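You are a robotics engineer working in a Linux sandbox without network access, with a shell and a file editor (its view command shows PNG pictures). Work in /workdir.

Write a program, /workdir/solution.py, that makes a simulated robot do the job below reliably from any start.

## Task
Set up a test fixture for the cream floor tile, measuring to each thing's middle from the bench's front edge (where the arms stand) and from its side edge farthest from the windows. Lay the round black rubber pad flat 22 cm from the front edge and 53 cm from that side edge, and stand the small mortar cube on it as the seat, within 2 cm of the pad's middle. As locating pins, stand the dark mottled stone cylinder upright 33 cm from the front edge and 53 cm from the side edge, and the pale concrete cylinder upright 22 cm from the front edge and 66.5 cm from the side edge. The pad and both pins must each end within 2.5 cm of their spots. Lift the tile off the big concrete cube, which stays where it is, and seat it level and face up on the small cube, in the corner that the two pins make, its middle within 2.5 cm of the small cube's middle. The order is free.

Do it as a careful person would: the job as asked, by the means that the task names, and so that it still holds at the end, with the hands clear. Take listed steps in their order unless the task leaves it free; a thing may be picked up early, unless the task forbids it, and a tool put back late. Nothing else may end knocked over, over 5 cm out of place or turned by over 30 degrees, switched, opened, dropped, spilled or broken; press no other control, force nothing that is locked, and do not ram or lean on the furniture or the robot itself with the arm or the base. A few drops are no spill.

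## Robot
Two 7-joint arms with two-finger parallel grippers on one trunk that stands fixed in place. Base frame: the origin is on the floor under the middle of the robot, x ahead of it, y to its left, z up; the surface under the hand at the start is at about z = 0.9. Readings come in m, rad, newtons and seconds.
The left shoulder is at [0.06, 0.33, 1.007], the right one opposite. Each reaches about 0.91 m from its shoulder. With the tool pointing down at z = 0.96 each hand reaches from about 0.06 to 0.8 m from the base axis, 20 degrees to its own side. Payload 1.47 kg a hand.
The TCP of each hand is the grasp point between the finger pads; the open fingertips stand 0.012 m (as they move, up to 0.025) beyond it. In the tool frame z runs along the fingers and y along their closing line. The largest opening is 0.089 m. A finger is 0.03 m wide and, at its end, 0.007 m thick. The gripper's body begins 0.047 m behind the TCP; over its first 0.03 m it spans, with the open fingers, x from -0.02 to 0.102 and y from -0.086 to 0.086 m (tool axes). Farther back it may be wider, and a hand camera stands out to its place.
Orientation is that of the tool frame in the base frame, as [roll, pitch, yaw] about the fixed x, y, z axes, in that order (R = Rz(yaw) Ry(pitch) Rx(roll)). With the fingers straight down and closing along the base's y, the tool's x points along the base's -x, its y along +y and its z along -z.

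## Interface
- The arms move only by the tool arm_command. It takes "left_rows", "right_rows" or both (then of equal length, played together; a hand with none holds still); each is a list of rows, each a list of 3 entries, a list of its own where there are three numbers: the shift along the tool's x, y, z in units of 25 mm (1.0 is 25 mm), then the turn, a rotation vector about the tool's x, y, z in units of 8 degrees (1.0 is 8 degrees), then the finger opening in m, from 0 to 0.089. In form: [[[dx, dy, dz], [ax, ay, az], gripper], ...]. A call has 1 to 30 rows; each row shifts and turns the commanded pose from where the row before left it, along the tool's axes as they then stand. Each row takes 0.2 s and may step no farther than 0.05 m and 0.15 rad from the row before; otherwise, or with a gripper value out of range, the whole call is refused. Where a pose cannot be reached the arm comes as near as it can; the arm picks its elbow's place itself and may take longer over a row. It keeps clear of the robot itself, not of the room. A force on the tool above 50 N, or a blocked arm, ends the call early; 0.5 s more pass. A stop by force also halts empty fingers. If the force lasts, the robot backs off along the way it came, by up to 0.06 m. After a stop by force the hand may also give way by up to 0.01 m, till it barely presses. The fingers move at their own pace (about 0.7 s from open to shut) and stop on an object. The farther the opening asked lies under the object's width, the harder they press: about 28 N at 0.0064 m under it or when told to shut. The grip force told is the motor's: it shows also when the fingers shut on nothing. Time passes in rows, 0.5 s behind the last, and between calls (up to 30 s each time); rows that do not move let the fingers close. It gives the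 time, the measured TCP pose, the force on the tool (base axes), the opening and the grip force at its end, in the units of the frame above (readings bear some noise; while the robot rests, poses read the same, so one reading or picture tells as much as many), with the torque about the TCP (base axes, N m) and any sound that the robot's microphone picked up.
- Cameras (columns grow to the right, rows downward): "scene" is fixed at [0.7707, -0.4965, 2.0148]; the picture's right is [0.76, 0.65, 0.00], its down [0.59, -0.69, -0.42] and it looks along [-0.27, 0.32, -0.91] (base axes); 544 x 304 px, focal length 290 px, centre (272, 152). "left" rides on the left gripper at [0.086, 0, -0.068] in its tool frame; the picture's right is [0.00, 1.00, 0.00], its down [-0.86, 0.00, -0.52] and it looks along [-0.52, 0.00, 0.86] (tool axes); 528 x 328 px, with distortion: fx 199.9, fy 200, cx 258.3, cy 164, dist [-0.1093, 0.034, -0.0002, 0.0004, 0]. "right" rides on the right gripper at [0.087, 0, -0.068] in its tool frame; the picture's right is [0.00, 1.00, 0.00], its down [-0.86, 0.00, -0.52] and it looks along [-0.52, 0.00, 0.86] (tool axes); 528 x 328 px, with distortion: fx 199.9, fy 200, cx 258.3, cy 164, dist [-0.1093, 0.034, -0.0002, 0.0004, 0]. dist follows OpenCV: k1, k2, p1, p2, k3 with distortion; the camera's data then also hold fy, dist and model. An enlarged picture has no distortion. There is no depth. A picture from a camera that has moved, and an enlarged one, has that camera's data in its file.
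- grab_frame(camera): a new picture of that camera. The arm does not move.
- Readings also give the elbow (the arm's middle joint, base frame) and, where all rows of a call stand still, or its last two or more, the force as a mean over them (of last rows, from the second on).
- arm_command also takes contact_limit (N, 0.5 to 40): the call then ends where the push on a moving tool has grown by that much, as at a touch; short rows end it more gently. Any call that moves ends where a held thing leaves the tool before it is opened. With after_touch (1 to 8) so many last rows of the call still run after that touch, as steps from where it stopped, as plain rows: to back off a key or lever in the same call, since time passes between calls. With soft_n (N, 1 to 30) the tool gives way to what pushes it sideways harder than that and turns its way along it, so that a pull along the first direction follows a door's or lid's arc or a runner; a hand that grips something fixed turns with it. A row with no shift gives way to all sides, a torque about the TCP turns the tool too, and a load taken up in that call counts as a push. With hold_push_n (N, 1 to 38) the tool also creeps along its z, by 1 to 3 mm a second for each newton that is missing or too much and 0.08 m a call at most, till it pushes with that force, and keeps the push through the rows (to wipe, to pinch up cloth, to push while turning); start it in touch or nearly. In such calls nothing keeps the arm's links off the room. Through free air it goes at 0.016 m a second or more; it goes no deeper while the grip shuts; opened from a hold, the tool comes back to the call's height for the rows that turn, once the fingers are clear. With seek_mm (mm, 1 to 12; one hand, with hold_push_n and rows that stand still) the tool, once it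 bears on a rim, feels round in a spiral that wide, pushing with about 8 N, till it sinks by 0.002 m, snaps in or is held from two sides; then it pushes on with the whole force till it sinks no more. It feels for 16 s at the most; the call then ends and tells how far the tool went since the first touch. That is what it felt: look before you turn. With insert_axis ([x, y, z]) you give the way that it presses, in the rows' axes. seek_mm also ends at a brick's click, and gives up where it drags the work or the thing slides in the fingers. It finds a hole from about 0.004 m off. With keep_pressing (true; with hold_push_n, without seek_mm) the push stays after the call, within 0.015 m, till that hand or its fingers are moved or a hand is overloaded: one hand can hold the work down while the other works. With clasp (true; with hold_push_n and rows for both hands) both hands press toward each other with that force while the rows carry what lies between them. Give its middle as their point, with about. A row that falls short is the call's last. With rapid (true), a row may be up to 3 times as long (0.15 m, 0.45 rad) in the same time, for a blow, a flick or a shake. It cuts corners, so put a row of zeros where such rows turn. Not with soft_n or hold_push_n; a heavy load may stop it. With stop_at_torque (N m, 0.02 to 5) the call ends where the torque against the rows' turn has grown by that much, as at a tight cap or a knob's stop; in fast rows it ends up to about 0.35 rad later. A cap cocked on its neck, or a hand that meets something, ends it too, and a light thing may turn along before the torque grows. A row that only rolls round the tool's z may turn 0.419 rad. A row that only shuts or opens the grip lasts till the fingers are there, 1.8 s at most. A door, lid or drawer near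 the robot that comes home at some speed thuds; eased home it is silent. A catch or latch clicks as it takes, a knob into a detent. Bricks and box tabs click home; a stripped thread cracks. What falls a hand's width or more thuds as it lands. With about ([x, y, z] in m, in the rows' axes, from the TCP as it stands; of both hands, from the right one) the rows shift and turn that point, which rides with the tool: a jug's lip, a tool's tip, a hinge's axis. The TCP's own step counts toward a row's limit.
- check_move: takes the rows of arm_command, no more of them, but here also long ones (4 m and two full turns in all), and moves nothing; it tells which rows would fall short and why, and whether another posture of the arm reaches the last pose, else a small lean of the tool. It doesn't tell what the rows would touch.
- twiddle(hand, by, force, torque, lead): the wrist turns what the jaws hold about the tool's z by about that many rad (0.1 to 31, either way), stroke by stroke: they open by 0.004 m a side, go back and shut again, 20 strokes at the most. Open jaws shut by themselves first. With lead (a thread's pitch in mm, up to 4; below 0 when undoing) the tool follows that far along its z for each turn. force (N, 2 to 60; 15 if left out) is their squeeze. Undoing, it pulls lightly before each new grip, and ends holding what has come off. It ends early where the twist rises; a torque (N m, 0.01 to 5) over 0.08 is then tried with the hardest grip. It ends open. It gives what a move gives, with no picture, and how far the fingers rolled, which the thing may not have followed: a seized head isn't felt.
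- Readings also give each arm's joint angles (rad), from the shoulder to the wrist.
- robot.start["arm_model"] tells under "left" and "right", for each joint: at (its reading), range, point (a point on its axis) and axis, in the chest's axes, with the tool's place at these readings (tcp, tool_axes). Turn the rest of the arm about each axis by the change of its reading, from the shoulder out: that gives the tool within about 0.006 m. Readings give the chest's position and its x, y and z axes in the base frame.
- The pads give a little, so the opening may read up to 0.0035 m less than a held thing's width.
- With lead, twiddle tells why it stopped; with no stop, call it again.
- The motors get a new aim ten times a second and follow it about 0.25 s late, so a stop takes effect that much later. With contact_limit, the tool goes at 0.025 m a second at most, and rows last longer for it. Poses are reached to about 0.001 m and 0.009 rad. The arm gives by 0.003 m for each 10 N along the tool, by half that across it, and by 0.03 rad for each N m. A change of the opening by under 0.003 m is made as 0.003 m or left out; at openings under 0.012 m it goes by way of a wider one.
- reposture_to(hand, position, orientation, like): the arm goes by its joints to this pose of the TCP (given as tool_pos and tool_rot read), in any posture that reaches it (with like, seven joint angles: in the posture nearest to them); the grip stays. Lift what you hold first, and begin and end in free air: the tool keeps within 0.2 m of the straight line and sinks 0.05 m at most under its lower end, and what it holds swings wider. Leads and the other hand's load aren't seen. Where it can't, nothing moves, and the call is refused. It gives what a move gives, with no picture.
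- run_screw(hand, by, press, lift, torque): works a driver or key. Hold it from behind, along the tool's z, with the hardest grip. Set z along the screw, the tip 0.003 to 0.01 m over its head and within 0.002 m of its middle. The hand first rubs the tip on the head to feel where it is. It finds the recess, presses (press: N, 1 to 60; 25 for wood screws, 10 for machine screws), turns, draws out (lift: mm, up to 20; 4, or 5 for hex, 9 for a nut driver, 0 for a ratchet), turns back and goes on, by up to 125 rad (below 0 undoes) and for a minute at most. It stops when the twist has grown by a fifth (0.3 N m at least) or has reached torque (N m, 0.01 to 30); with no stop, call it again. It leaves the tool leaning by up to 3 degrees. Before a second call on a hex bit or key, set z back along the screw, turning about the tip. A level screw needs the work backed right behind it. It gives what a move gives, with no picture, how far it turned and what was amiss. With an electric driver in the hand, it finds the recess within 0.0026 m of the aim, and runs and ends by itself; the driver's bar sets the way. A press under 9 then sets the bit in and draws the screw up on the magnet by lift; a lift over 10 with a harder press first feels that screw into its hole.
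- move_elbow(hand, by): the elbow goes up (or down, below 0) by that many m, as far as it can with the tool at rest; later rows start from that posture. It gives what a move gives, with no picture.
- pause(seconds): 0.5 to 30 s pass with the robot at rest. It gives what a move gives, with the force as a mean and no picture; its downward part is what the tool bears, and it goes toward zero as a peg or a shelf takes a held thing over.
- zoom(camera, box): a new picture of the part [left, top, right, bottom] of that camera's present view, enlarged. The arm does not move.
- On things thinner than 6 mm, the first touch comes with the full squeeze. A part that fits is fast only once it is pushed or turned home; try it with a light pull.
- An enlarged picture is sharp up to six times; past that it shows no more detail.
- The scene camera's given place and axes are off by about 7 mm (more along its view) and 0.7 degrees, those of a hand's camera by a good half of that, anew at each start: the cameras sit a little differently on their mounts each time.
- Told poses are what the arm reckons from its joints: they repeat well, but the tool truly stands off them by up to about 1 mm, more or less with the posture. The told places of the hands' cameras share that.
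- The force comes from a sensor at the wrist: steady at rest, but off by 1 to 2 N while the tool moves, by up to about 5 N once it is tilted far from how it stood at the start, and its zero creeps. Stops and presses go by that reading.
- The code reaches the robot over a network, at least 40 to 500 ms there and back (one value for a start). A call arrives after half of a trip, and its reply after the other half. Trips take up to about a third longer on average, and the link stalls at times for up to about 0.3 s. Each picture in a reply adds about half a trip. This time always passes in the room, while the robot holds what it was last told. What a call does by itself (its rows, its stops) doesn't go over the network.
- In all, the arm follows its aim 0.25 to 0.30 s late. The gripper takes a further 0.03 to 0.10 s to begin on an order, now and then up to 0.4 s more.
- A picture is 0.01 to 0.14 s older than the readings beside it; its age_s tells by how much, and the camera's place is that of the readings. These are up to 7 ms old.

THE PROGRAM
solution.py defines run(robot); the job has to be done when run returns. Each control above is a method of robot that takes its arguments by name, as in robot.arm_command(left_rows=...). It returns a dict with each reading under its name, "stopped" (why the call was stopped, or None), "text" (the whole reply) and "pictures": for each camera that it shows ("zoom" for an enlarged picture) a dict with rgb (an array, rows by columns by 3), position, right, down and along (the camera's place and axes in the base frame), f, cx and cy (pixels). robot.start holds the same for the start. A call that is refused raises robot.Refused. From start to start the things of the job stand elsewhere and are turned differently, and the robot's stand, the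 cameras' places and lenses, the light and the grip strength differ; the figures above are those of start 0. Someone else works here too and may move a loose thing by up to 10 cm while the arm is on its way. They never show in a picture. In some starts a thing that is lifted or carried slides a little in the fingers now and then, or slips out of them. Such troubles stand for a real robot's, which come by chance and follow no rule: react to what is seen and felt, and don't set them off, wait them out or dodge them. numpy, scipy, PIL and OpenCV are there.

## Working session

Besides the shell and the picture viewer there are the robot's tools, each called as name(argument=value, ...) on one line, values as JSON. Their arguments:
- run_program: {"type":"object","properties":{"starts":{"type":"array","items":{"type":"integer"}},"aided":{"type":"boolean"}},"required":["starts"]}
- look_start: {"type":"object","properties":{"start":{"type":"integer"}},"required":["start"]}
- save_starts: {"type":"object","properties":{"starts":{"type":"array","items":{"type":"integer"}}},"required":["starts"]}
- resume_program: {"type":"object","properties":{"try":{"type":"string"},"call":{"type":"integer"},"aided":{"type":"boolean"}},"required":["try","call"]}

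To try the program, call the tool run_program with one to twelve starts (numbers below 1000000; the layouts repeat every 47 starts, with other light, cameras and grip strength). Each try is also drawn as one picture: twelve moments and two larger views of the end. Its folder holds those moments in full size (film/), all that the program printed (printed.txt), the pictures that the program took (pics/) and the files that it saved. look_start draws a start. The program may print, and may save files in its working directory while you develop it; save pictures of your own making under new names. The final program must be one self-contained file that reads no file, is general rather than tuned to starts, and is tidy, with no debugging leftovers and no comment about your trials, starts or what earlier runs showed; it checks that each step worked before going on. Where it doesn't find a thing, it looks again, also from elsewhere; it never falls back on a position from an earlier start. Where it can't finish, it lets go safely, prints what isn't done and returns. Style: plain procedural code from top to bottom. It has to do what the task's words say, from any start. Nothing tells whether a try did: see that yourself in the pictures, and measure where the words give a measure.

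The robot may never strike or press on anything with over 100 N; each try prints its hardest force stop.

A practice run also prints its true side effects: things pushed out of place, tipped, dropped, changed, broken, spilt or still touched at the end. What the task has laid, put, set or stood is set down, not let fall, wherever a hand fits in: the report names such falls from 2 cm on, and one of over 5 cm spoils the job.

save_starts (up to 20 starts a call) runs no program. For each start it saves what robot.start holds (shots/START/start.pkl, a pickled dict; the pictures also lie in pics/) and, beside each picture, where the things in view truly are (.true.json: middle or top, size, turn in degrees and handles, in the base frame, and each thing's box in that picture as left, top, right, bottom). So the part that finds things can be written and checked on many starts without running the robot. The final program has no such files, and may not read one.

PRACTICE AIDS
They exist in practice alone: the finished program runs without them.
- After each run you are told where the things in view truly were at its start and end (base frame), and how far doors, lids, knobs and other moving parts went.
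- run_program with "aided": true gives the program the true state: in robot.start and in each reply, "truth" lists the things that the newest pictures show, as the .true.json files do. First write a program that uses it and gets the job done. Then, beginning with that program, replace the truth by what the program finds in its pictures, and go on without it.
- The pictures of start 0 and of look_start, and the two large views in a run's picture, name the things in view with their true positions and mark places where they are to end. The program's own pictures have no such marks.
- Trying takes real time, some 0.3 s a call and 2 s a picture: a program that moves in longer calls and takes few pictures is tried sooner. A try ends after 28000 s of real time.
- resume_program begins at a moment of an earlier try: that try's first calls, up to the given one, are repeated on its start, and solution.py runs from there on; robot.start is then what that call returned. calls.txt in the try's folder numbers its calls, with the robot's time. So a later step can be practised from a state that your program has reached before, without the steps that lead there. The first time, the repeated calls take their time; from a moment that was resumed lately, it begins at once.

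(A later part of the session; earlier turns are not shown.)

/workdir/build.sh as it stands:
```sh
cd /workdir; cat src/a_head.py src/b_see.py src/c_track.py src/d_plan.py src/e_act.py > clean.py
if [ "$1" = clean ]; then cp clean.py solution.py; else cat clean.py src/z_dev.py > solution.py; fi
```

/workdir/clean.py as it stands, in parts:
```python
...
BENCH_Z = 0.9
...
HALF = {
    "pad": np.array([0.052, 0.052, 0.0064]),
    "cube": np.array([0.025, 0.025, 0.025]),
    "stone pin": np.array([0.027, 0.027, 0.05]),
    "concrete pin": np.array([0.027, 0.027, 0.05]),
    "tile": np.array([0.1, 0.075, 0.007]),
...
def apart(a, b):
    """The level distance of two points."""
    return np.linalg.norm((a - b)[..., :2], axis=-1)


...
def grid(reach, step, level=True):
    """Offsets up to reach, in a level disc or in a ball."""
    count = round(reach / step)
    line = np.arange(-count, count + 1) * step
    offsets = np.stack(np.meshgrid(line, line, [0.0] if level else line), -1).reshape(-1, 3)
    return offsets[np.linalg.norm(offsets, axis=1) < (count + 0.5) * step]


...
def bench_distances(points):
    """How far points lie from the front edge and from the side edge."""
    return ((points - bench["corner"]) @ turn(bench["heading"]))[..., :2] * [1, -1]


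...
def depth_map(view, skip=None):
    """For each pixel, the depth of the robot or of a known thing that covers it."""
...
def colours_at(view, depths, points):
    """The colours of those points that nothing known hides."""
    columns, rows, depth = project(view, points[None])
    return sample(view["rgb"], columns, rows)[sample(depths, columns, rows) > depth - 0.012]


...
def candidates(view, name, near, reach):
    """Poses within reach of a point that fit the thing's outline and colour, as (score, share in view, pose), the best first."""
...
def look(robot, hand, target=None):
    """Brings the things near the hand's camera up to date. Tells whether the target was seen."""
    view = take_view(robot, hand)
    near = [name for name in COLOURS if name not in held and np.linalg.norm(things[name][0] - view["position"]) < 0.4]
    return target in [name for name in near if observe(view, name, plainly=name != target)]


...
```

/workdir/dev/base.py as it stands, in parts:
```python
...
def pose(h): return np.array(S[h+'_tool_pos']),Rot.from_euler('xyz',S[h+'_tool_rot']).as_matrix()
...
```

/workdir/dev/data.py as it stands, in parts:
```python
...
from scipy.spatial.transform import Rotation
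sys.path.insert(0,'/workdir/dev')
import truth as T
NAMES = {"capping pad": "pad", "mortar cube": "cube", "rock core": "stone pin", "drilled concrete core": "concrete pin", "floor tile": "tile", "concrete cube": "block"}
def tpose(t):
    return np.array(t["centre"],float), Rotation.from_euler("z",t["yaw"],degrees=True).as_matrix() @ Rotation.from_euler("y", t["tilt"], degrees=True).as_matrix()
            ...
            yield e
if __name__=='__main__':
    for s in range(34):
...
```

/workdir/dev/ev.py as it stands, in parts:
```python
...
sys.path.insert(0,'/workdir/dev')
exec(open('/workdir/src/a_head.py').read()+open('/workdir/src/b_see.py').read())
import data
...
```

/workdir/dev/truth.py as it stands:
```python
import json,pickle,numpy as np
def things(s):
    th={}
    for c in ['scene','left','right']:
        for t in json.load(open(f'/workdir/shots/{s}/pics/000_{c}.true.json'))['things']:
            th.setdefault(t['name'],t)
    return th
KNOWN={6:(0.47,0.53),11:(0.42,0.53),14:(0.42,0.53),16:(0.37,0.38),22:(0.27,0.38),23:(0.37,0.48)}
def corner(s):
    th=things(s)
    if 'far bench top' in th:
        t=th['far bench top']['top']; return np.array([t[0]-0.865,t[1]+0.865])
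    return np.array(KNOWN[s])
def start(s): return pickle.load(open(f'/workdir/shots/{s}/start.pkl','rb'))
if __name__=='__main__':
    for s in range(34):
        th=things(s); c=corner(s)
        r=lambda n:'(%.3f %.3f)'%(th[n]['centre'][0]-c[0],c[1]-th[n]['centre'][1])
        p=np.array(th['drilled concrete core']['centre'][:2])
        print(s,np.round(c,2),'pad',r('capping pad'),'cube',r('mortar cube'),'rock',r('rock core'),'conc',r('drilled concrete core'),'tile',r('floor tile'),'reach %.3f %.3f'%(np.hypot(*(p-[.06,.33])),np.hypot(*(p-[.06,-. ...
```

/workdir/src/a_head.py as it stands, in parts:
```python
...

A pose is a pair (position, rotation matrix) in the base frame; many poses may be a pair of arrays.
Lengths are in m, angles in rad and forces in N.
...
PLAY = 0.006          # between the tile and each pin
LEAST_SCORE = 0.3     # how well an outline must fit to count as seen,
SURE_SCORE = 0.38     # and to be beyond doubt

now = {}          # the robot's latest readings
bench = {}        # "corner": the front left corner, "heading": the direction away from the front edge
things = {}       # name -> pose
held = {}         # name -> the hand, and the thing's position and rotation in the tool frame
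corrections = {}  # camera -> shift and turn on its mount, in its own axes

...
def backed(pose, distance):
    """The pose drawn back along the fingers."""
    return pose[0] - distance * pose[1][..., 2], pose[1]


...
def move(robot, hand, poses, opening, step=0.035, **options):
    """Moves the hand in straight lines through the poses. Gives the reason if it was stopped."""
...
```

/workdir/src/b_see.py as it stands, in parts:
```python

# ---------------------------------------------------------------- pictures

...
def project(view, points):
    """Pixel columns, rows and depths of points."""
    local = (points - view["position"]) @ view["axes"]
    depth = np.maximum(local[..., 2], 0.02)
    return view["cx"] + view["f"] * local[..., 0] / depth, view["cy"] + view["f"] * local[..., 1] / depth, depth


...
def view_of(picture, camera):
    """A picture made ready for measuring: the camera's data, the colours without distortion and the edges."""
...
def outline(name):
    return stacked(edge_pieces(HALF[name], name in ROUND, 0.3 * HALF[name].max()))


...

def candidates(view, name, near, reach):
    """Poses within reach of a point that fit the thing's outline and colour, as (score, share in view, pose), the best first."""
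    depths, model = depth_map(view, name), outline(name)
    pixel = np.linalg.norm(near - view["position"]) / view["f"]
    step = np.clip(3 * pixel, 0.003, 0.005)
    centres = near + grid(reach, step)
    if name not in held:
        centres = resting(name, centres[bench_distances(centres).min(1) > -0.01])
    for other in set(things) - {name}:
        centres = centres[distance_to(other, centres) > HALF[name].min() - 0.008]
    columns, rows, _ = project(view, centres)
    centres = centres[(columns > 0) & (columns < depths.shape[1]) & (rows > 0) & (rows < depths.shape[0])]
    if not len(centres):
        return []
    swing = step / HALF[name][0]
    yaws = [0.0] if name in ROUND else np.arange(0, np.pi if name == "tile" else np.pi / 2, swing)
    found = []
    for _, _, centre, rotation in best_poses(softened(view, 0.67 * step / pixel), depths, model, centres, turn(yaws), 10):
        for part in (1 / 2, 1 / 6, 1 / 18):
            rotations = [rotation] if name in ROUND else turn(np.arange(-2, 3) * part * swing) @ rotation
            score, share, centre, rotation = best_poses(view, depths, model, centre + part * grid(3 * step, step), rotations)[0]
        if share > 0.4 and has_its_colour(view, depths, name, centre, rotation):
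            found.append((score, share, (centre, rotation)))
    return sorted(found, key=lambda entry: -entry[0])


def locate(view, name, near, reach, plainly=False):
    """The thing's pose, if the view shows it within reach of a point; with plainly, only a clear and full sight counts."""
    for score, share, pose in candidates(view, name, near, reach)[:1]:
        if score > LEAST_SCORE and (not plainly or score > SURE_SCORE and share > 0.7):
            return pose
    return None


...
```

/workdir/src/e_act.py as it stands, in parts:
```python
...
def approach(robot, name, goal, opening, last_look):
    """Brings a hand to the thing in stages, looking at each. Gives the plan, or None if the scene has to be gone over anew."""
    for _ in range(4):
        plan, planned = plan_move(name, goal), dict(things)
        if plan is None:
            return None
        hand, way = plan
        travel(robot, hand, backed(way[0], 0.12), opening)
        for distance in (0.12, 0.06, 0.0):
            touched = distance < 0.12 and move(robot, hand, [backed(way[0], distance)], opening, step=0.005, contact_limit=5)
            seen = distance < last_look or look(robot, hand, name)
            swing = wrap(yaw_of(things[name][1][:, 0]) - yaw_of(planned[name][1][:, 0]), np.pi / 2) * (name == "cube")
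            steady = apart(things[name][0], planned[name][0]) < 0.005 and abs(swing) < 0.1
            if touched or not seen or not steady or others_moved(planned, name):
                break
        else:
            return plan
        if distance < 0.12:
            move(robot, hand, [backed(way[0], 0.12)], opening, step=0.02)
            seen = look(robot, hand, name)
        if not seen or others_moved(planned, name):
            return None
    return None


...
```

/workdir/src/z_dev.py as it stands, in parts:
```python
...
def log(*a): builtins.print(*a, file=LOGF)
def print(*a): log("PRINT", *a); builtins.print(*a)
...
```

```bash
cd /workdir; df -h /workdir | tail -1; cat > dev/show.py <<'EOF'
"""usage: show.py run idx idx ... -> /tmp/show.png with truth (green) and known (red) outlines"""
import sys,pickle
sys.path.insert(0,'/workdir/dev')
exec(open('/workdir/src/a_head.py').read()+open('/workdir/src/b_see.py').read())
import data
np.set_printoptions(precision=3,suppress=True,linewidth=200)
def load(run):
    L=pickle.load(open('/workdir/runs/%s/log.pkl'%run,'rb'))
    for e in L:
        e['true']={data.NAMES[t['name']]:data.tpose(t) for t in e.get('truth',[]) if t['name'] in data.NAMES}
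        e['picture']=list(e['pictures'].values())[0]; e['kind']=list(e['pictures'])[0]
    return L
def setup(e):
    now.clear(); now.update(e); things.clear(); things.update(e['known']); held.clear(); held.update(e['held'])
    bench.clear(); bench.update(e['bench']); corrections.clear(); corrections.update(e['corrections'])
    return view_of(e['picture'],'scene' if e['kind']=='zoom' else e['kind'])
def draw(img,view,name,pose,col,k=1):
    m,s,a,b,sharp=outline(name); R=pose[1]; c=view['position']-pose[0]
    fa=((c-m@R.T)*(a@R.T)).sum(1)>0; fb=((c-m@R.T)*(b@R.T)).sum(1)>0
    sh=(fa!=fb)|(fa&sharp)
    u,v,_=project(view,pose[0]+m[sh]@R.T)
    for x,y in zip(u*k,v*k):
        if 0<=x<img.shape[1]-1 and 0<=y<img.shape[0]-1: cv2.circle(img,(int(round(x)),int(round(y))),1,col,-1)
def montage(ims,cols=3,out='/tmp/show.png'):
    cells=[]
    for a in ims:
        im=np.zeros((330,546,3),np.uint8)
        if a.shape[1]>546 or a.shape[0]>330:
            k=min(546/a.shape[1],330/a.shape[0]); a=cv2.resize(a,None,fx=k,fy=k,interpolation=cv2.INTER_AREA)
        im[:a.shape[0],:a.shape[1]]=a[:330,:546]; cells.append(im)
    cols=min(cols,len(cells))
    while len(cells)%cols: cells.append(np.zeros_like(cells[0]))
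    cv2.imwrite(out,np.vstack([np.hstack(cells[i:i+cols]) for i in range(0,len(cells),cols)])[...,::-1])
if __name__=='__main__':
    ims=[]
    for a in sys.argv[1:]:
        if 'start' in a: L=load(a); run=a; continue
        e=L[int(a)]; v=setup(e); img=np.ascontiguousarray(v['rgb'].clip(0,255).astype(np.uint8))
        for n,p in e['known'].items(): draw(img,v,n,p,(255,0,0))
        for n,p in e['true'].items(): draw(img,v,n,p,(0,255,0))
        cv2.putText(img,'%s #%s'%(run,a),(4,14),0,0.45,(255,255,0),1); ims.append(img)
    montage(ims)
EOF
grep -n "view\|stone pin\|cube" runs/010_start28/log.txt | grep -n "cube none\|cube 0.[012]" | head; grep -n "stone pin none\|stone pin 0.[012]" -B3 runs/010_start16/log.txt | grep view | head -3; grep -v "see pad\|see concrete" runs/010_start28/log.txt | sed -n 35,175p | cut -c1-200
```

```text
/dev/vda        252G  2.9G   79G   4% /
280:493:     see cube none
283:500:     see cube none
289:515:     see cube none
292:520:     see cube none
295:528:     see cube none
302:544:     see cube none
305:549:     see cube none
401:775:     see cube none
414:796:     see cube 0.18/1.00 [281, 298] shift 31 ERR [31. -0.  0.] 
427:817:     see cube none
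85-  view #15 right c29
112-  view #19 right c37
138-  view #23 right c45
 calibrated scene [ 3.   1.2 -3.4 -2.4  7.4  1.7]
   c17 t31.8 right [-144, 1077] z350 err [ 1.  0. -0.] 0.2 F [0.0, 0.3, 0.0] o 0.0888 0.1 
  view #9 scene c18
     see tile 0.49/1.00 [152, 869] shift 1 ERR [1. 0. 0.] next 0.44
     see stone pin 0.41/1.00 [169, 277] shift 3 ERR [-1. -1.  0.] next 0.21
     see cube 0.39/1.00 [249, 299] shift 2 ERR [-0. -1.  0.] next 0.31
== work_on stone pin {'tile': [152, 868], 'block': [152, 868], 'pad': [75, 229], 'stone pin': [171, 276], 'concrete pin': [235, 739], 'cube': [251, 298]}
 plan stone pin [171, 276] -> [330, 530] ('left', 'lean 30', 'yaw', array([-15., -30.]), [[171, 276], [161, 343], [221, 403], [280, 463], [330, 530]]) 0.3s
 plan stone pin [171, 276] -> [330, 530] ('left', 'lean 30', 'yaw', array([-15., -30.]), [[171, 276], [161, 343], [221, 403], [280, 463], [330, 530]]) 0.3s
   c19 t36.4 left [113, 260] z180 err [-1. -0. -1.] 0.4 F [0.0, 0.9, -0.7] o 0.0888 0.1 
  view #10 left c20
     see stone pin 0.65/1.00 [170, 276] shift 1 ERR [1. 0. 0.] 
     see cube 0.51/1.00 [250, 298] shift 1 ERR [1. 0. 0.] next 0.23
   c21 t39.9 left [142, 268] z129 err [0. 0. 0.] 0.3 F [0.2, 0.2, -0.4] o 0.0888 0.1 
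  view #11 left c22
     see stone pin 0.53/1.00 [170, 276] shift 0 ERR [1. 0. 0.] 
     see cube 0.49/1.00 [251, 298] shift 0 ERR [1. 0. 0.] next 0.24
   c23 t43.4 left [172, 275] z77 err [ 1.  0. -0.] 0.3 F [0.3, 0.6, -0.6] o 0.0888 0.1 
  view #12 left c24
     see stone pin 0.16/0.77 [157, 282] shift 14 ERR [-12.  -6.   0.] 
     see cube 0.42/1.00 [251, 299] shift 1 ERR [ 2. -1.  0.] next 0.19
   c25 t46.0 left [113, 260] z180 err [ 0.  0. -0.] 0.4 F [0.5, 0.7, -0.8] o 0.0888 0.0 
  view #13 left c26
     see stone pin 0.67/1.00 [170, 276] shift 0 ERR [0. 0. 0.] next 0.14
     see cube 0.50/1.00 [250, 298] shift 1 ERR [ 1. -0.  0.] next 0.24
 plan stone pin [170, 276] -> [330, 530] ('left', 'lean 30', 'yaw', array([-15., -30.]), [[170, 276], [160, 343], [220, 403], [280, 463], [330, 530]]) 0.3s
   c27 t47.5 left [112, 261] z182 err [-0. -1.  1.] 0.2 F [0.4, 0.6, -0.9] o 0.0888 0.1 
  view #14 left c28
     see stone pin 0.67/1.00 [170, 276] shift 0 ERR [1. 0. 0.] next 0.10
     see cube 0.48/1.00 [251, 298] shift 1 ERR [1. 0. 0.] next 0.23
   c29 t51.1 left [141, 268] z128 err [ 0.  0. -1.] 0.3 F [-0.2, 0.4, -0.5] o 0.0888 0.0 
  view #15 left c30
     see stone pin 0.54/1.00 [170, 276] shift 0 ERR [1. 0. 0.] next 0.13
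     see cube 0.48/1.00 [250, 298] shift 1 ERR [ 1. -0.  0.] next 0.21
   c31 t54.6 left [170, 275] z78 err [0. 0. 0.] 0.3 F [0.6, 0.0, 0.0] o 0.0888 0.0 
  view #16 left c32
     see stone pin 0.15/0.77 [156, 282] shift 16 ERR [-14.  -6.   0.] next 0.15
     see cube 0.44/1.00 [251, 299] shift 1 ERR [ 1. -1.  0.] next 0.24
   c33 t57.1 left [113, 261] z182 err [ 1. -1.  1.] 0.4 F [0.7, 0.4, -0.7] o 0.0888 0.1 
  view #17 left c34
     see stone pin 0.66/1.00 [170, 276] shift 0 ERR [1. 0. 0.] next 0.15
     see cube 0.47/1.00 [250, 298] shift 1 ERR [1. 0. 0.] next 0.22
 plan stone pin [170, 276] -> [330, 530] ('left', 'lean 30', 'yaw', array([-15., -30.]), [[170, 276], [160, 342], [220, 403], [280, 463], [330, 530]]) 0.3s
   c35 t58.6 left [112, 260] z180 err [-0.  0. -0.] 0.4 F [0.0, 0.7, -0.4] o 0.0888 0.1 
  view #18 left c36
     see stone pin 0.68/1.00 [170, 276] shift 0 ERR [1. 0. 0.] next 0.12
     see cube 0.48/1.00 [250, 298] shift 0 ERR [1. 0. 0.] next 0.26
   c37 t62.0 left [141, 268] z128 err [ 0.  0. -1.] 0.5 F [-0.1, 0.6, -0.5] o 0.0888 0.0 
  view #19 left c38
     see stone pin 0.54/1.00 [171, 276] shift 0 ERR [1. 0. 0.] next 0.13
     see cube 0.48/1.00 [251, 298] shift 1 ERR [ 1. -0.  0.] next 0.21
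   c39 t65.5 left [170, 275] z78 err [-0.  0.  1.] 0.3 F [0.1, 0.5, -0.5] o 0.0888 0.0 
  view #20 left c40
     see stone pin 0.15/1.00 [192, 288] shift 24 ERR [ 22. -12.   0.] 
     see cube 0.45/1.00 [251, 299] shift 0 ERR [ 1. -0.  0.] next 0.22
   c41 t67.8 left [112, 259] z181 err [-1.  1. -0.] 0.2 F [0.0, 0.8, -0.6] o 0.0888 0.1 
  view #21 left c42
     see stone pin 0.67/1.00 [170, 276] shift 0 ERR [1. 0. 0.] next 0.12
     see cube 0.50/1.00 [251, 298] shift 1 ERR [1. 0. 0.] next 0.24
 plan stone pin [170, 276] -> [330, 530] ('left', 'lean 30', 'yaw', array([-15., -30.]), [[170, 276], [160, 343], [220, 403], [280, 463], [330, 530]]) 0.3s
   c43 t69.3 left [113, 260] z181 err [ 1. -0. -0.] 0.4 F [0.2, 0.3, -0.6] o 0.0888 0.1 
  view #22 left c44
     see stone pin 0.65/1.00 [170, 276] shift 0 ERR [0. 0. 0.] next 0.14
     see cube 0.46/1.00 [250, 298] shift 1 ERR [0. 0. 0.] next 0.24
   c45 t72.7 left [143, 267] z130 err [1. 0. 1.] 0.3 F [0.1, 0.6, -0.6] o 0.0888 0.1 
  view #23 left c46
     see stone pin 0.53/1.00 [170, 276] shift 0 ERR [ 1. -0.  0.] 
     see cube 0.50/1.00 [250, 299] shift 1 ERR [ 1. -0.  0.] next 0.26
   c47 t76.2 left [170, 277] z77 err [-1. -1. -0.] 0.4 F [0.2, 0.3, -0.2] o 0.0888 0.0 
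  view #24 left c48
     see stone pin 0.20/1.00 [190, 288] shift 23 ERR [ 21. -12.   0.] 
     see cube 0.45/1.00 [251, 299] shift 1 ERR [ 1. -0.  0.] next 0.22
   c49 t78.5 left [112, 260] z180 err [-0.  0. -1.] 0.4 F [0.3, 0.5, -0.8] o 0.0888 0.0 
  view #25 left c50
     see stone pin 0.66/1.00 [170, 276] shift 0 ERR [1. 0. 0.] next 0.14
     see cube 0.51/1.00 [250, 298] shift 1 ERR [1. 0. 0.] next 0.27
   c51 t80.1 left [113, 258] z270 err [1. 1. 0.] 0.1 F [0.5, 0.7, -0.7] o 0.0888 0.1 
   c52 t82.8 left [-140, -122] z350 err [1. 0. 0.] 0.1 F [0.6, 0.2, -0.1] o 0.0888 0.1 
  view #26 scene c53
     see tile 0.47/1.00 [151, 867] shift 1 ERR [1. 2. 0.] next 0.43
     see stone pin 0.42/1.00 [169, 277] shift 2 ERR [-1. -1.  0.] next 0.21
     see cube 0.39/1.00 [250, 299] shift 1 ERR [-0. -0.  0.] next 0.31
== work_on stone pin {'tile': [152, 868], 'block': [152, 868], 'pad': [75, 230], 'stone pin': [170, 276], 'concrete pin': [235, 739], 'cube': [250, 298]}
 plan stone pin [170, 276] -> [330, 530] ('left', 'lean 30', 'yaw', array([-15., -30.]), [[170, 276], [160, 343], [220, 403], [280, 463], [330, 530]]) 0.3s
 plan stone pin [170, 276] -> [330, 530] ('left', 'lean 30', 'yaw', array([-15., -30.]), [[170, 276], [160, 343], [220, 403], [280, 463], [330, 530]]) 0.3s
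   c54 t88.2 left [111, 259] z181 err [-1.  1.  0.] 0.4 F [-0.1, 0.4, -0.3] o 0.0888 0.0 
  view #27 left c55
     see stone pin 0.66/1.00 [170, 276] shift 0 ERR [1. 0. 0.] next 0.11
     see cube 0.49/1.00 [251, 298] shift 0 ERR [1. 0. 0.] next 0.25
   c56 t91.9 left [142, 268] z128 err [ 0.  0. -1.] 0.3 F [0.3, 0.1, -0.3] o 0.0888 0.0 
  view #28 left c57
     see stone pin 0.53/1.00 [171, 276] shift 1 ERR [ 1. -0.  0.] 
     see cube 0.48/1.00 [250, 299] shift 0 ERR [ 1. -0.  0.] next 0.22
   c58 t95.3 left [170, 276] z78 err [ 0. -0.  1.] 0.4 F [0.0, 0.3, -0.5] o 0.0888 0.1 
  view #29 left c59
     see stone pin 0.19/0.77 [158, 282] shift 14 ERR [-12.  -6.   0.] next 0.19
     see cube 0.43/1.00 [251, 299] shift 0 ERR [ 1. -1.  0.] next 0.19
   c60 t97.6 left [112, 260] z181 err [-1.  0. -0.] 0.3 F [0.4, 0.7, -0.5] o 0.0888 0.0 
  view #30 left c61
     see stone pin 0.67/1.00 [170, 276] shift 1 ERR [0. 0. 0.] next 0.12
     see cube 0.50/1.00 [250, 298] shift 1 ERR [1. 0. 0.] next 0.22
 plan stone pin [170, 276] -> [330, 530] ('left', 'lean 30', 'yaw', array([-15., -30.]), [[170, 276], [160, 343], [220, 403], [280, 463], [330, 530]]) 0.3s
   c62 t99.1 left [113, 260] z180 err [ 1. -0. -0.] 0.4 F [0.1, 0.2, -0.1] o 0.0888 0.0 
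  view #31 left c63
     see stone pin 0.64/1.00 [170, 276] shift 0 ERR [0. 0. 0.] next 0.13
     see cube 0.49/1.00 [251, 298] shift 0 ERR [1. 0. 0.] next 0.23
   c64 t102.5 left [140, 267] z129 err [-1.  1.  0.] 0.4 F [0.5, 0.3, -0.6] o 0.0888 0.1 
  view #32 left c65
     see stone pin 0.56/1.00 [171, 276] shift 1 ERR [1. 0. 0.] next 0.15
     see cube 0.47/1.00 [250, 298] shift 0 ERR [1. 0. 0.] next 0.24
   c66 t106.4 left [171, 276] z77 err [1. 0. 0.] 0.4 F [0.1, 0.4, -0.2] o 0.0888 0.0 
  view #33 left c67
     see stone pin 0.19/0.77 [156, 282] shift 16 ERR [-14.  -6.   0.] next 0.17
     see cube 0.41/1.00 [251, 298] shift 1 ERR [ 1. -0.  0.] next 0.22
   c68 t108.9 left [112, 261] z181 err [-0. -1.  0.] 0.2 F [0.2, 0.6, -0.2] o 0.0888 0.1 
  view #34 left c69
     see stone pin 0.66/1.00 [170, 276] shift 1 ERR [0. 0. 0.] next 0.13
     see cube 0.51/1.00 [250, 298] shift 1 ERR [1. 0. 0.] next 0.28
 plan stone pin [170, 276] -> [330, 530] ('left', 'lean 30', 'yaw', array([-15., -30.]), [[170, 276], [160, 343], [220, 403], [280, 463], [330, 530]]) 0.3s
   c70 t110.4 left [112, 260] z181 err [ 0.  0. -0.] 0.2 F [0.3, 0.6, -0.5] o 0.0888 0.1 
  view #35 left c71
     see stone pin 0.65/1.00 [170, 276] shift 0 ERR [0. 0. 0.] next 0.13
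     see cube 0.49/1.00 [250, 298] shift 0 ERR [1. 0. 0.] next 0.23
   c72 t113.8 left [141, 268] z129 err [ 0.  0. -0.] 0.2 F [0.2, 0.1, -0.3] o 0.0888 0.0 
  view #36 left c73
     see stone pin 0.54/1.00 [170, 276] shift 0 ERR [ 1. -0.  0.] next 0.15
     see cube 0.48/1.00 [250, 298] shift 0 ERR [ 0. -0.  0.] next 0.21
   c74 t117.3 left [170, 275] z77 err [0. 1. 0.] 0.3 F [0.1, 0.5, -0.6] o 0.0888 0.0 
  view #37 left c75
     see stone pin 0.15/1.00 [191, 287] shift 23 ERR [ 21. -11.   0.] 
     see cube 0.46/1.00 [251, 298] shift 1 ERR [1. 0. 0.] next 0.23
   c76 t119.6 left [111, 261] z180 err [-1. -1. -1.] 0.3 F [0.1, 0.2, -1.2] o 0.0888 0.0 
  view #38 left c77
     see stone pin 0.67/1.00 [170, 276] shift 1 ERR [0. 0. 0.] 
     see cube 0.51/1.00 [250, 298] shift 1 ERR [1. 0. 0.] next 0.27
 plan stone pin [170, 276] -> [330, 530] ('left', 'lean 30', 'yaw', array([-15., -30.]), [[170, 276], [160, 343], [220, 403], [280, 463], [330, 530]]) 0.3s
   c78 t121.1 left [113, 260] z181 err [1. 0. 0.] 0.3 F [0.2, 0.4, -0.5] o 0.0888 0.2 
  view #39 left c79
     see stone pin 0.63/1.00 [170, 276] shift 0 ERR [1. 0. 0.] next 0.14
     see cube 0.49/1.00 [250, 298] shift 0 ERR [1. 0. 0.] next 0.25
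   c80 t124.5 left [140, 269] z129 err [-1. -1.  0.] 0.2 F [0.3, 0.2, -0.5] o 0.0888 0.1 
```

```bash
cd /workdir; grep -n "cube none\|cube 0.[012]" -B3 runs/010_start28/log.txt | grep view | head -12; python3 dev/show.py 010_start0 10 11 12 010_start28 10 11 12
```

```text
490-  view #87 left c192
497-  view #88 left c196
513-  view #90 left c201
517-  view #91 left c203
525-  view #92 left c207
541-  view #94 left c212
546-  view #95 left c214
772-  view #124 left c293
793-  view #128 left c301
814-  view #132 left c309
835-  view #136 left c317
866-  view #141 left c328
```

View /tmp/show.png

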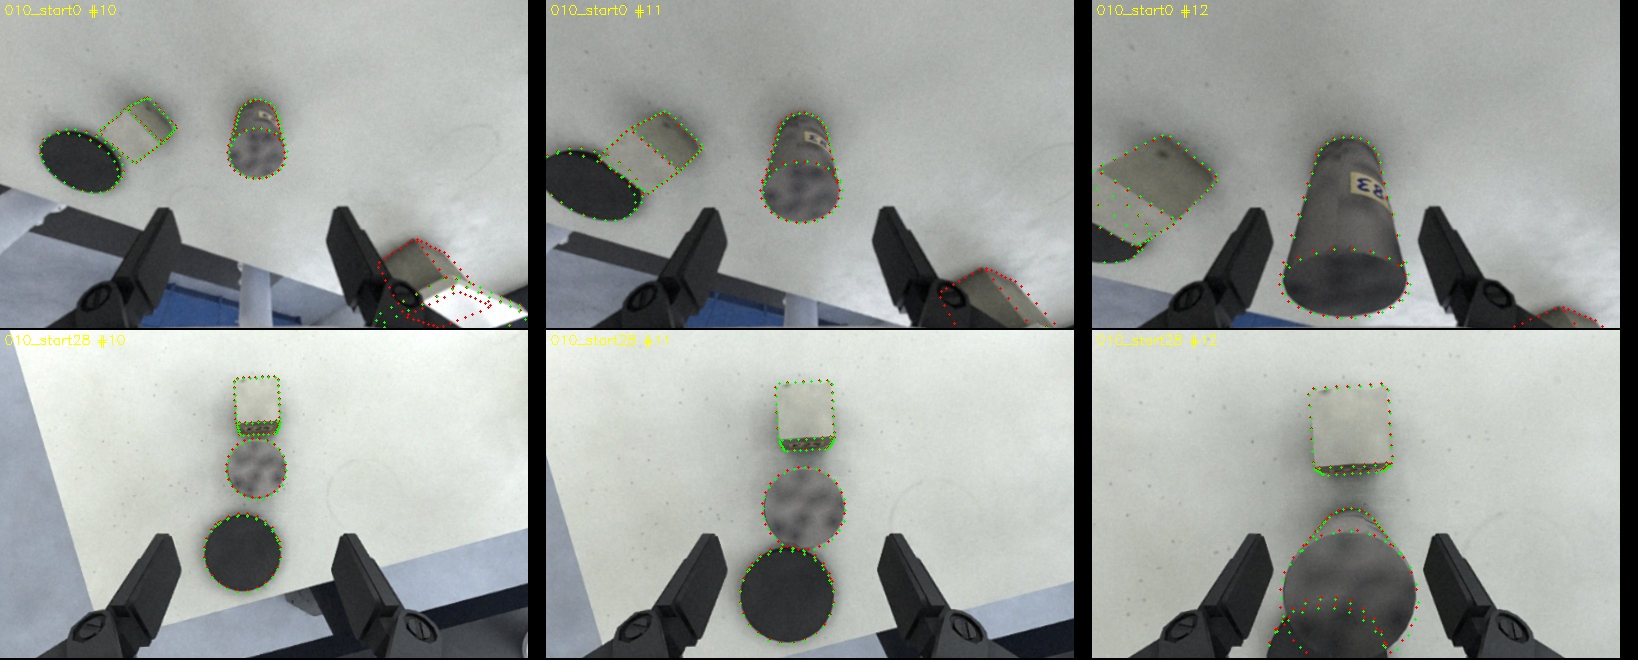

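```bash
cd /workdir; cat > /tmp/t1.py <<'EOF'
import sys
sys.argv=['x']
exec(open('/workdir/dev/show.py').read().split("if __name__")[0])
def col(view, depths, name, centre, rotation):
    points = outline(name)[0] @ rotation.T
    rim = points[points[:, 2] > points[:, 2].max() - 0.004]
    top = colours_at(view, depths, centre + np.vstack([rim * [part, part, 1] for part in (0.5, 0.65, 0.78, 0.88)]))
    around = np.r_[centre[:2], BENCH_Z] + grid(HALF[name][0] + 0.13, 0.01)
    ground = colours_at(view, depths, around[(bench_distances(around).min(1) > 0) & (apart(around, centre) > HALF[name][0] + 0.04)])
    return len(top),len(ground),np.median(top.mean(1)) / np.median(ground.mean(1)),np.median(top[:, 0] / (top[:, 2] + 1e-3)) / np.median(ground[:, 0] / (ground[:, 2] + 1e-3))
hc=has_its_colour
has_its_colour=lambda *a: True
for run,ids,name in (('010_start0',(10,11,12,16),'stone pin'),('010_start28',(10,11,12,16),'stone pin'),('010_start28',(122,123,124,128),'cube'),('010_start16',(10,11,12,13,14,15),'stone pin')):
    L=load(run)
    for i in ids:
        e=L[i]; v=setup(e); d=depth_map(v,name)
        c=candidates(v,name,things[name][0],0.13)
        print(run,i,[(round(s,2),round(sh,2),(1000*(p[0]-e['true'][name][0])).round()) for s,sh,p in c[:2]],np.array(col(v,d,name,*e['true'][name])))
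EOF
python3 /tmp/t1.py; python3 dev/show.py 010_start28 122 123 124 87 88 90 010_start16 10 11 12
```

```text
010_start0 10 [(np.float32(0.57), np.float32(1.0), array([-0.,  2.,  0.])), (np.float32(0.21), np.float32(1.0), array([24.,  8.,  0.]))] [ 96.    641.      0.558   1.003]
010_start0 11 [(np.float32(0.52), np.float32(1.0), array([-0.,  1.,  0.])), (np.float32(0.2), np.float32(0.95), array([-24.,  50.,   0.]))] [ 96.    625.      0.538   1.006]
010_start0 12 [(np.float32(0.47), np.float32(1.0), array([-2., -0.,  0.])), (np.float32(0.28), np.float32(0.7), array([-15.,  80.,   0.]))] [ 96.    555.      0.351   0.973]
010_start0 16 [(np.float32(0.47), np.float32(1.0), array([-2.,  0.,  0.])), (np.float32(0.25), np.float32(0.72), array([-15.,  81.,   0.]))] [ 96.    560.      0.36    0.973]
010_start28 10 [(np.float32(0.65), np.float32(1.0), array([1., 0., 0.])), (np.float32(0.23), np.float32(1.0), array([-61.,  30.,   0.]))] [ 96.    568.      0.561   1.005]
010_start28 11 [(np.float32(0.53), np.float32(1.0), array([1., 0., 0.])), (np.float32(0.24), np.float32(1.0), array([-52.,  31.,   0.]))] [ 96.    518.      0.54    1.005]
010_start28 12 [(np.float32(0.34), np.float32(0.88), array([-0.,  1.,  0.])), (np.float32(0.17), np.float32(0.86), array([ -1., -58.,   0.]))] [ 94.    417.      0.377   1.   ]
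010_start28 16 [(np.float32(0.33), np.float32(0.87), array([-0.,  1.,  0.])), (np.float32(0.18), np.float32(0.87), array([ -3., -58.,   0.]))] [ 96.    422.      0.384   0.998]
010_start28 122 [(np.float32(0.44), np.float32(1.0), array([0., 0., 0.])), (np.float32(0.24), np.float32(1.0), array([ -2., -13.,   0.]))] [128.    665.      0.887   1.047]
010_start28 123 [(np.float32(0.42), np.float32(1.0), array([-0.,  0.,  0.])), (np.float32(0.25), np.float32(0.61), array([-64., 115.,   0.]))] [128.    596.      0.863   1.049]
010_start28 124 [(np.float32(0.36), np.float32(1.0), array([1., 1., 0.])), (np.float32(0.24), np.float32(0.71), array([-41.,  27.,   0.]))] [128.    458.      0.605   1.052]
010_start28 128 [(np.float32(0.37), np.float32(1.0), array([1., 1., 0.])), (np.float32(0.22), np.float32(0.43), array([-33.,  99.,   0.]))] [128.    469.      0.603   1.05 ]
010_start16 10 [(np.float32(0.55), np.float32(1.0), array([-0.,  0.,  0.])), (np.float32(0.23), np.float32(1.0), array([ 8., 10.,  0.]))] [ 96.    447.      0.588   0.986]
010_start16 11 [(np.float32(0.42), np.float32(1.0), array([-1., -0.,  0.])), (np.float32(0.19), np.float32(1.0), array([16.,  9.,  0.]))] [ 96.    418.      0.563   0.984]
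010_start16 12 [(np.float32(0.57), np.float32(1.0), array([-0.,  0.,  0.])), (np.float32(0.22), np.float32(1.0), array([ 7., 11.,  0.]))] [ 96.    447.      0.586   0.988]
010_start16 13 [(np.float32(0.52), np.float32(1.0), array([-1., -0.,  0.])), (np.float32(0.24), np.float32(1.0), array([12.,  1.,  0.]))] [ 96.    438.      0.59    0.989]
010_start16 14 [(np.float32(0.42), np.float32(1.0), array([3., 1., 0.])), (np.float32(0.19), np.float32(1.0), array([11., 16.,  0.]))] [ 96.    411.      0.564   0.985]
010_start16 15 [(np.float32(0.42), np.float32(1.0), array([ 1., -0.,  0.])), (np.float32(0.19), np.float32(1.0), array([12., 13.,  0.]))] [ 96.    372.      0.368   0.969]
```

View /tmp/show.png

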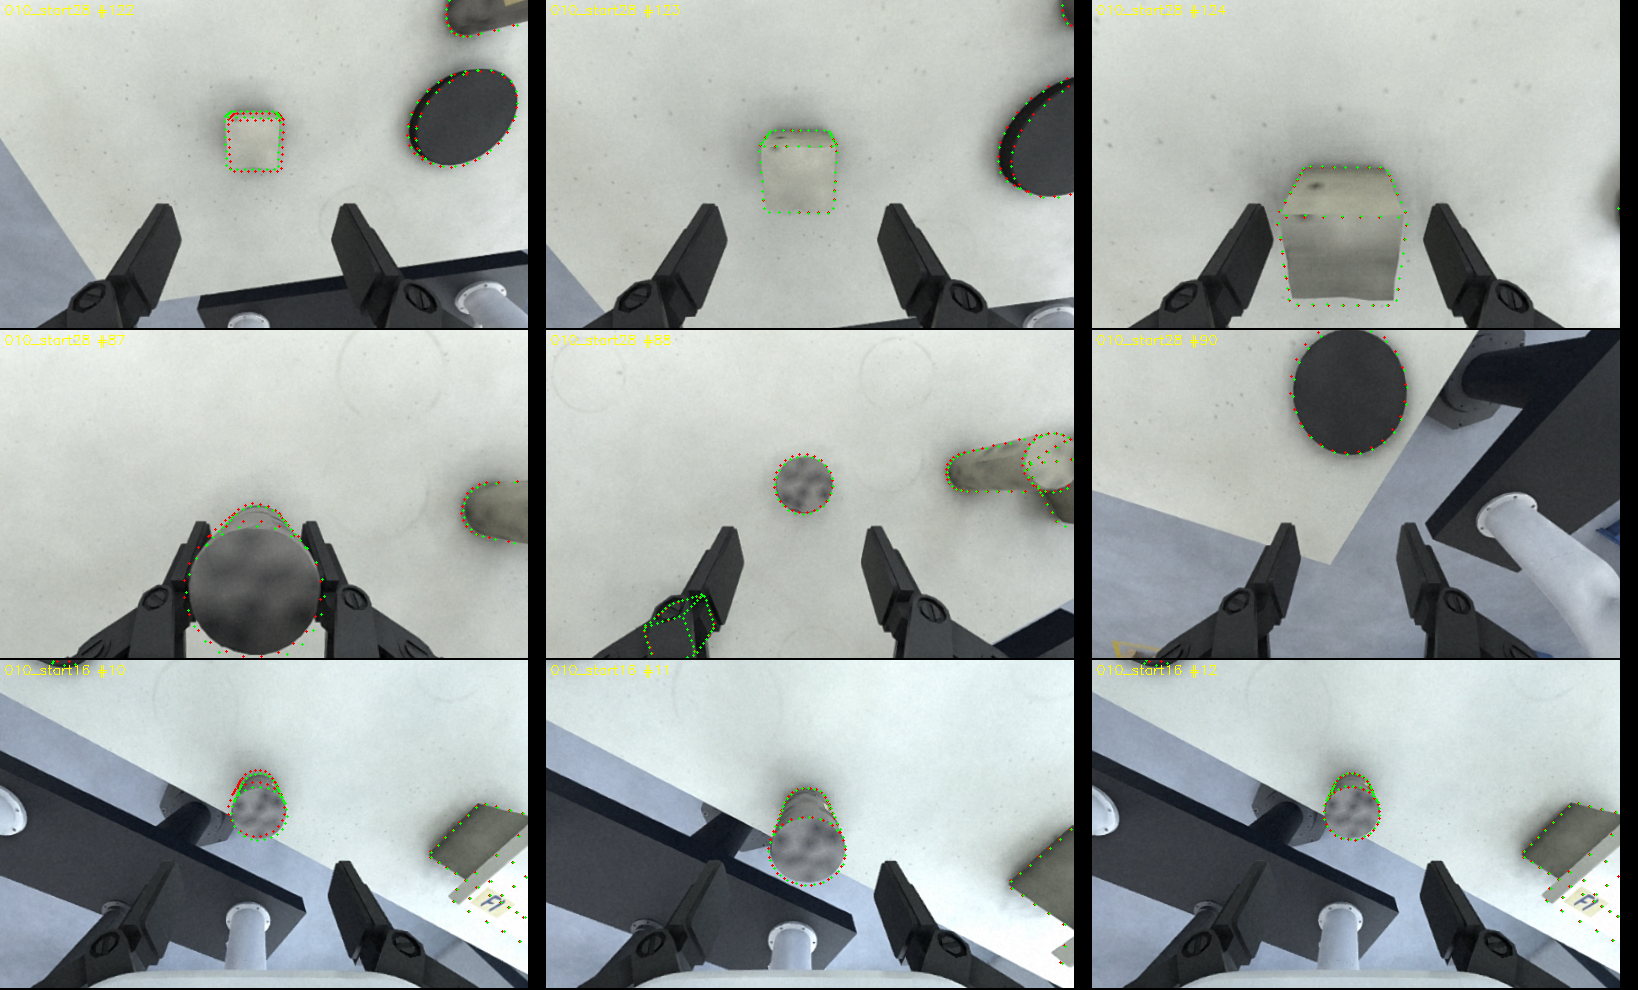

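```bash
cd /workdir; python3 - <<'EOF'
import re
p='src/b_see.py'; s=open(p).read()
s=s.replace('''def candidates(view, name, near, reach):''','''def has_stayed(name, centre):
    return name in things and apart(centre, things[name][0]) < 0.006


def candidates(view, name, near, reach):''')
s=s.replace('''        if share > 0.4 and has_its_colour(view, depths, name, centre, rotation):''','''        if share > 0.4 and (has_stayed(name, centre) or has_its_colour(view, depths, name, centre, rotation)):''')
s=s.replace('''        if score > LEAST_SCORE and (not plainly or score > SURE_SCORE and share > 0.7):
            return pose''','''        least = SURE_SCORE if plainly else FAINT_SCORE if has_stayed(name, pose[0]) else LEAST_SCORE
        if score > least and (share > 0.7 or not plainly):
            return pose''')
open(p,'w').write(s)
p='src/a_head.py'; s=open(p).read()
s=s.replace('''LEAST_SCORE = 0.3     # how well an outline must fit to count as seen,
''','''FAINT_SCORE = 0.24    # how well an outline must fit to show that a thing is still there,
LEAST_SCORE = 0.3     # to show it in a new place,
''')
open(p,'w').write(s)
p='src/e_act.py'; s=open(p).read()
s=s.replace('''        if distance < 0.12:
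            move(robot, hand, [backed(way[0], 0.12)], opening, step=0.02)
            seen = look(robot, hand, name)
''','''        if distance < 0.12:
            move(robot, hand, [backed(way[0], 0.12)], opening, step=0.02)
            hidden, seen = not seen, look(robot, hand, name)
            if hidden and seen and has_stayed(name, planned[name][0]):
                last_look = distance + 0.01
''')
open(p,'w').write(s)
EOF
bash build.sh; sed -n 455,560p runs/010_start28/log.txt | grep -v "see " | cut -c1-220
```

```text
  view #83 left c170
   c171 t258.7 left [170, 275] z77 err [-0.  0. -0.] 0.3 F [0.2, 0.1, 0.1] o 0.0888 0.1 
  view #84 left c172
      force -0.0
   c174 t261.9 left [170, 276] z77  F [0.3, -0.5, 0.1] o 0.0535 28.1 
   c175 t263.3 left [170, 275] z94 err [-0.  0. -1.] 0.4 F [-0.1, 0.6, -6.6] o 0.0535 27.8 
      force 6.6
 WEIGHT stone pin 6.6
      force 6.6
   c178 t268.1 left [161, 312] z95 err [0. 0. 0.] 0.4 F [0.1, 0.7, -6.4] o 0.0535 29.0 
      force 6.1
   c180 t272.2 left [176, 358] z95 err [ 0. -0.  0.] 0.2 F [0.2, 0.7, -5.9] o 0.0535 27.8 
      force 6.1
  view #85 left c182
   c183 t277.4 left [220, 402] z95 err [ 0.  1. -0.] 0.5 F [0.4, 0.3, -6.0] o 0.0535 28.0 
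      force 6.2
   c185 t282.1 left [265, 448] z95 err [-0.  0.  0.] 0.4 F [0.1, 0.8, -6.4] o 0.0535 28.2 
      force 6.5
  view #86 left c187
   c188 t287.4 left [310, 493] z95 err [0. 0. 0.] 0.1 F [-0.3, 0.3, -5.7] o 0.0535 27.7 
      force 5.9
   c190 t291.9 left [330, 531] z97 err [-0. -1.  1.] 0.2 F [-0.1, 0.4, -6.7] o 0.0535 27.8 
      force 6.2
  view #87 left c192
   c193 t296.6 left [329, 530] z77 err [-0. -0.  8.] 0.3 F [0.0, 0.5, -4.6] o 0.0535 27.9 stopped in row 14 (left hand): the force on the tool changed by as much as was asked; the commanded 
   c194 t298.0 left [329, 530] z77  F [0.4, 0.5, -0.6] o 0.072 0.0 
   c195 t300.3 left [290, 507] z184 err [ 0.  1. -1.] 0.0 F [-0.1, 0.1, -0.3] o 0.072 0.0 
  view #88 left c196
   c197 t301.9 left [278, 500] z269 err [ 0.  0. -1.] 0.1 F [0.2, 0.5, -0.5] o 0.072 0.0 
   c198 t304.6 left [-140, -122] z350 err [ 1. -0. -0.] 0.1 F [0.0, 0.4, -0.1] o 0.072 0.0 
  view #89 scene c199
== work_on pad {'tile': [152, 868], 'block': [152, 868], 'pad': [76, 230], 'stone pin': [330, 531], 'concrete pin': [235, 739], 'cube': [249, 299]}
 plan pad [76, 230] -> [220, 530] ('left', 'lean 0', 'yaw', array([-64., -64.]), [[196, 480]]) 0.0s
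 plan pad [76, 230] -> [220, 530] ('left', 'lean 0', 'yaw', array([-64., -64.]), [[196, 480]]) 0.0s
   c200 t309.2 left [46, 169] z146 err [ 0. -0.  1.] 0.1 F [-0.2, 0.3, -0.4] o 0.06 0.1 
  view #90 left c201
   c202 t312.7 left [47, 169] z85 err [ 0. -0.  0.] 0.1 F [0.1, 0.2, 0.0] o 0.06 0.1 
  view #91 left c203
   c204 t316.2 left [46, 169] z24 err [-0.  0. -0.] 0.3 F [0.4, 0.5, 0.1] o 0.06 0.0 
   TRUE-MOVED pad [73, 229] [105, 291] 0.906 -88.0 0
   c205 t320.2 left [78, 236] z25 err [-118.  244.   -0.] 0.3 F [0.3, 0.2, 0.2] o 0.06 0.1 stopped in row 17 (left hand): the force on the tool changed by as much as was asked; the commanded 
   c206 t322.8 left [75, 230] z144 err [-0.  0. -1.] 0.2 F [0.1, 0.9, 0.2] o 0.06 0.1 
  view #92 left c207
   c208 t324.7 left [76, 231] z270 err [ 0. -1.  0.] 0.1 F [0.0, 0.9, 0.0] o 0.0605 0.0 
   c209 t326.3 left [-143, -122] z350 err [-2.  0.  0.] 0.5 F [-0.4, -0.2, -0.1] o 0.06 0.0 
  view #93 scene c210
== work_on pad {'tile': [152, 868], 'block': [152, 868], 'pad': [105, 290], 'stone pin': [330, 531], 'concrete pin': [235, 739], 'cube': [249, 299]}
 plan pad [105, 290] -> [220, 530] ('left', 'lean 0', 'yaw', array([-64., -64.]), [[196, 480]]) 0.0s
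 plan pad [105, 290] -> [220, 530] ('left', 'lean 0', 'yaw', array([-64., -64.]), [[196, 480]]) 0.0s
   c211 t330.7 left [75, 230] z142 err [-0. -1. -3.] 0.6 F [0.0, 0.3, 0.4] o 0.0605 0.1 
  view #94 left c212
   c213 t334.1 left [76, 230] z85 err [ 0. -1. -0.] 0.2 F [0.6, 0.6, 0.5] o 0.0605 0.0 
  view #95 left c214
   c215 t337.5 left [75, 229] z25 err [-0.  0. -0.] 0.2 F [-0.2, 0.2, 0.1] o 0.06 0.0 
   TRUE-MOVED pad [105, 291] [126, 339] 0.906 -87.0 0
   c216 t340.9 left [100, 282] z25 err [-96. 197.   0.] 0.3 F [0.2, -0.6, -0.4] o 0.06 0.1 stopped in row 14 (left hand): the force on the tool changed by as much as was asked; the commanded 
   c217 t343.6 left [98, 276] z145 err [ 0.  1. -0.] 0.4 F [0.2, 0.3, -0.6] o 0.06 0.0 
  view #96 left c218
   c219 t345.5 left [99, 276] z270 err [1. 0. 0.] 0.3 F [0.3, 0.0, 0.0] o 0.06 0.1 
   c220 t347.8 left [-139, -121] z350 err [ 1. -1.  0.] 0.2 F [0.3, 0.4, 0.2] o 0.06 0.1 
  view #97 scene c221
```

```bash
cd /workdir; sed -n 560,770p runs/010_start28/log.txt | grep "stopped\|plan pad\|TRUE" | cut -c1-150; ls old; grep -n "contact_limit" old/*.py | head -20; sed -n 204,208p runs/010_start28/calls.txt | cut -c1-400
```

```text
 plan pad [127, 338] -> [220, 530] ('left', 'lean 0', 'yaw', array([-64., -64.]), [[196, 480]]) 0.0s
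 plan pad [127, 338] -> [220, 530] ('left', 'lean 0', 'yaw', array([-64., -64.]), [[196, 480]]) 0.0s
   TRUE-MOVED pad [126, 339] [133, 353] 0.906 -87.0 0
   c227 t361.8 left [108, 298] z24 err [-88. 181.  -0.] 0.3 F [0.0, 0.3, -0.2] o 0.06 0.1 stopped in row 7 (left hand): the force on the tool changed 
 plan pad [133, 352] -> [220, 530] ('left', 'lean 0', 'yaw', array([-64., -64.]), [[196, 480]]) 0.0s
 plan pad [133, 352] -> [220, 530] ('left', 'lean 0', 'yaw', array([-64., -64.]), [[196, 480]]) 0.0s
   TRUE-MOVED pad [133, 353] [152, 394] 0.906 -86.0 0
   c238 t382.6 left [127, 339] z26 err [-69. 140.   1.] 0.4 F [0.1, 0.2, 0.4] o 0.06 0.0 stopped in row 13 (left hand): the force on the tool changed 
 plan pad [153, 393] -> [220, 530] ('left', 'lean 0', 'yaw', array([-64., -64.]), [[195, 480]]) 0.0s
 plan pad [153, 393] -> [220, 530] ('left', 'lean 0', 'yaw', array([-64., -64.]), [[195, 480]]) 0.0s
   TRUE-MOVED pad [152, 394] [170, 432] 0.906 -87.0 0
   c249 t404.9 left [143, 377] z25 err [-52. 103.   1.] 0.4 F [-0.3, 0.4, 0.3] o 0.06 0.2 stopped in row 12 (left hand): the force on the tool changed
 plan pad [170, 432] -> [220, 530] ('left', 'lean 0', 'yaw', array([-63., -63.]), [[195, 480]]) 0.0s
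 plan pad [170, 432] -> [220, 530] ('left', 'lean 0', 'yaw', array([-63., -63.]), [[195, 480]]) 0.0s
   TRUE-MOVED pad [170, 432] [176, 444] 0.906 -86.0 0
   c260 t425.0 left [150, 392] z25 err [-45.  88.   0.] 0.5 F [0.0, 0.1, -0.1] o 0.0605 0.1 stopped in row 7 (left hand): the force on the tool change
 plan pad [177, 444] -> [220, 530] ('left', 'lean 0', 'yaw', array([-63., -63.]), [[195, 480]]) 0.0s
 plan pad [177, 444] -> [220, 530] ('left', 'lean 0', 'yaw', array([-63., -63.]), [[195, 480]]) 0.0s
   TRUE-MOVED pad [176, 444] [197, 487] 0.906 -87.0 0
   c271 t448.1 left [170, 432] z24 err [-25.  48.  -1.] 0.4 F [-0.1, 0.2, 0.2] o 0.0605 0.0 stopped in row 13 (left hand): the force on the tool chang
 plan pad [197, 487] -> [220, 530] ('left', 'lean 0', 'yaw', array([-61., -61.]), [[193, 481]]) 0.0s
 plan pad [197, 487] -> [220, 530] ('left', 'lean 0', 'yaw', array([-61., -61.]), [[193, 481]]) 0.0s
   TRUE-MOVED pad [197, 487] [219, 527] 0.906 -86.0 0
   c282 t471.7 left [189, 474] z25 err [-5.  7.  0.] 0.3 F [-0.1, -0.3, 0.4] o 0.06 0.1 stopped in row 13 (left hand): the force on the tool changed b
aided_v1.py
src_v1
472:    touched = move(robot, hand, [take], OPEN, step=0.005, contact_limit=5)
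479:        move(robot, hand, [raised(put, 0.016)], 0.0, step=0.005, contact_limit=4)
481:            move(robot, hand, [raised(put, -0.008)], 0.0, step=0.002, contact_limit=4)
502:    if move(robot, hand, [raised(take, -0.006)], 0.0, step=0.002, contact_limit=5):
536:    touched = move(robot, hand, [take], 0.036, step=0.005, contact_limit=5)
545:        move(robot, hand, [raised(put, -0.008)], 0.0, step=0.002, contact_limit=6)
204 316.2 s arm_command
205 320.2 s arm_command
206 322.8 s arm_command
207 322.9 s grab_frame
208 324.7 s arm_command
```

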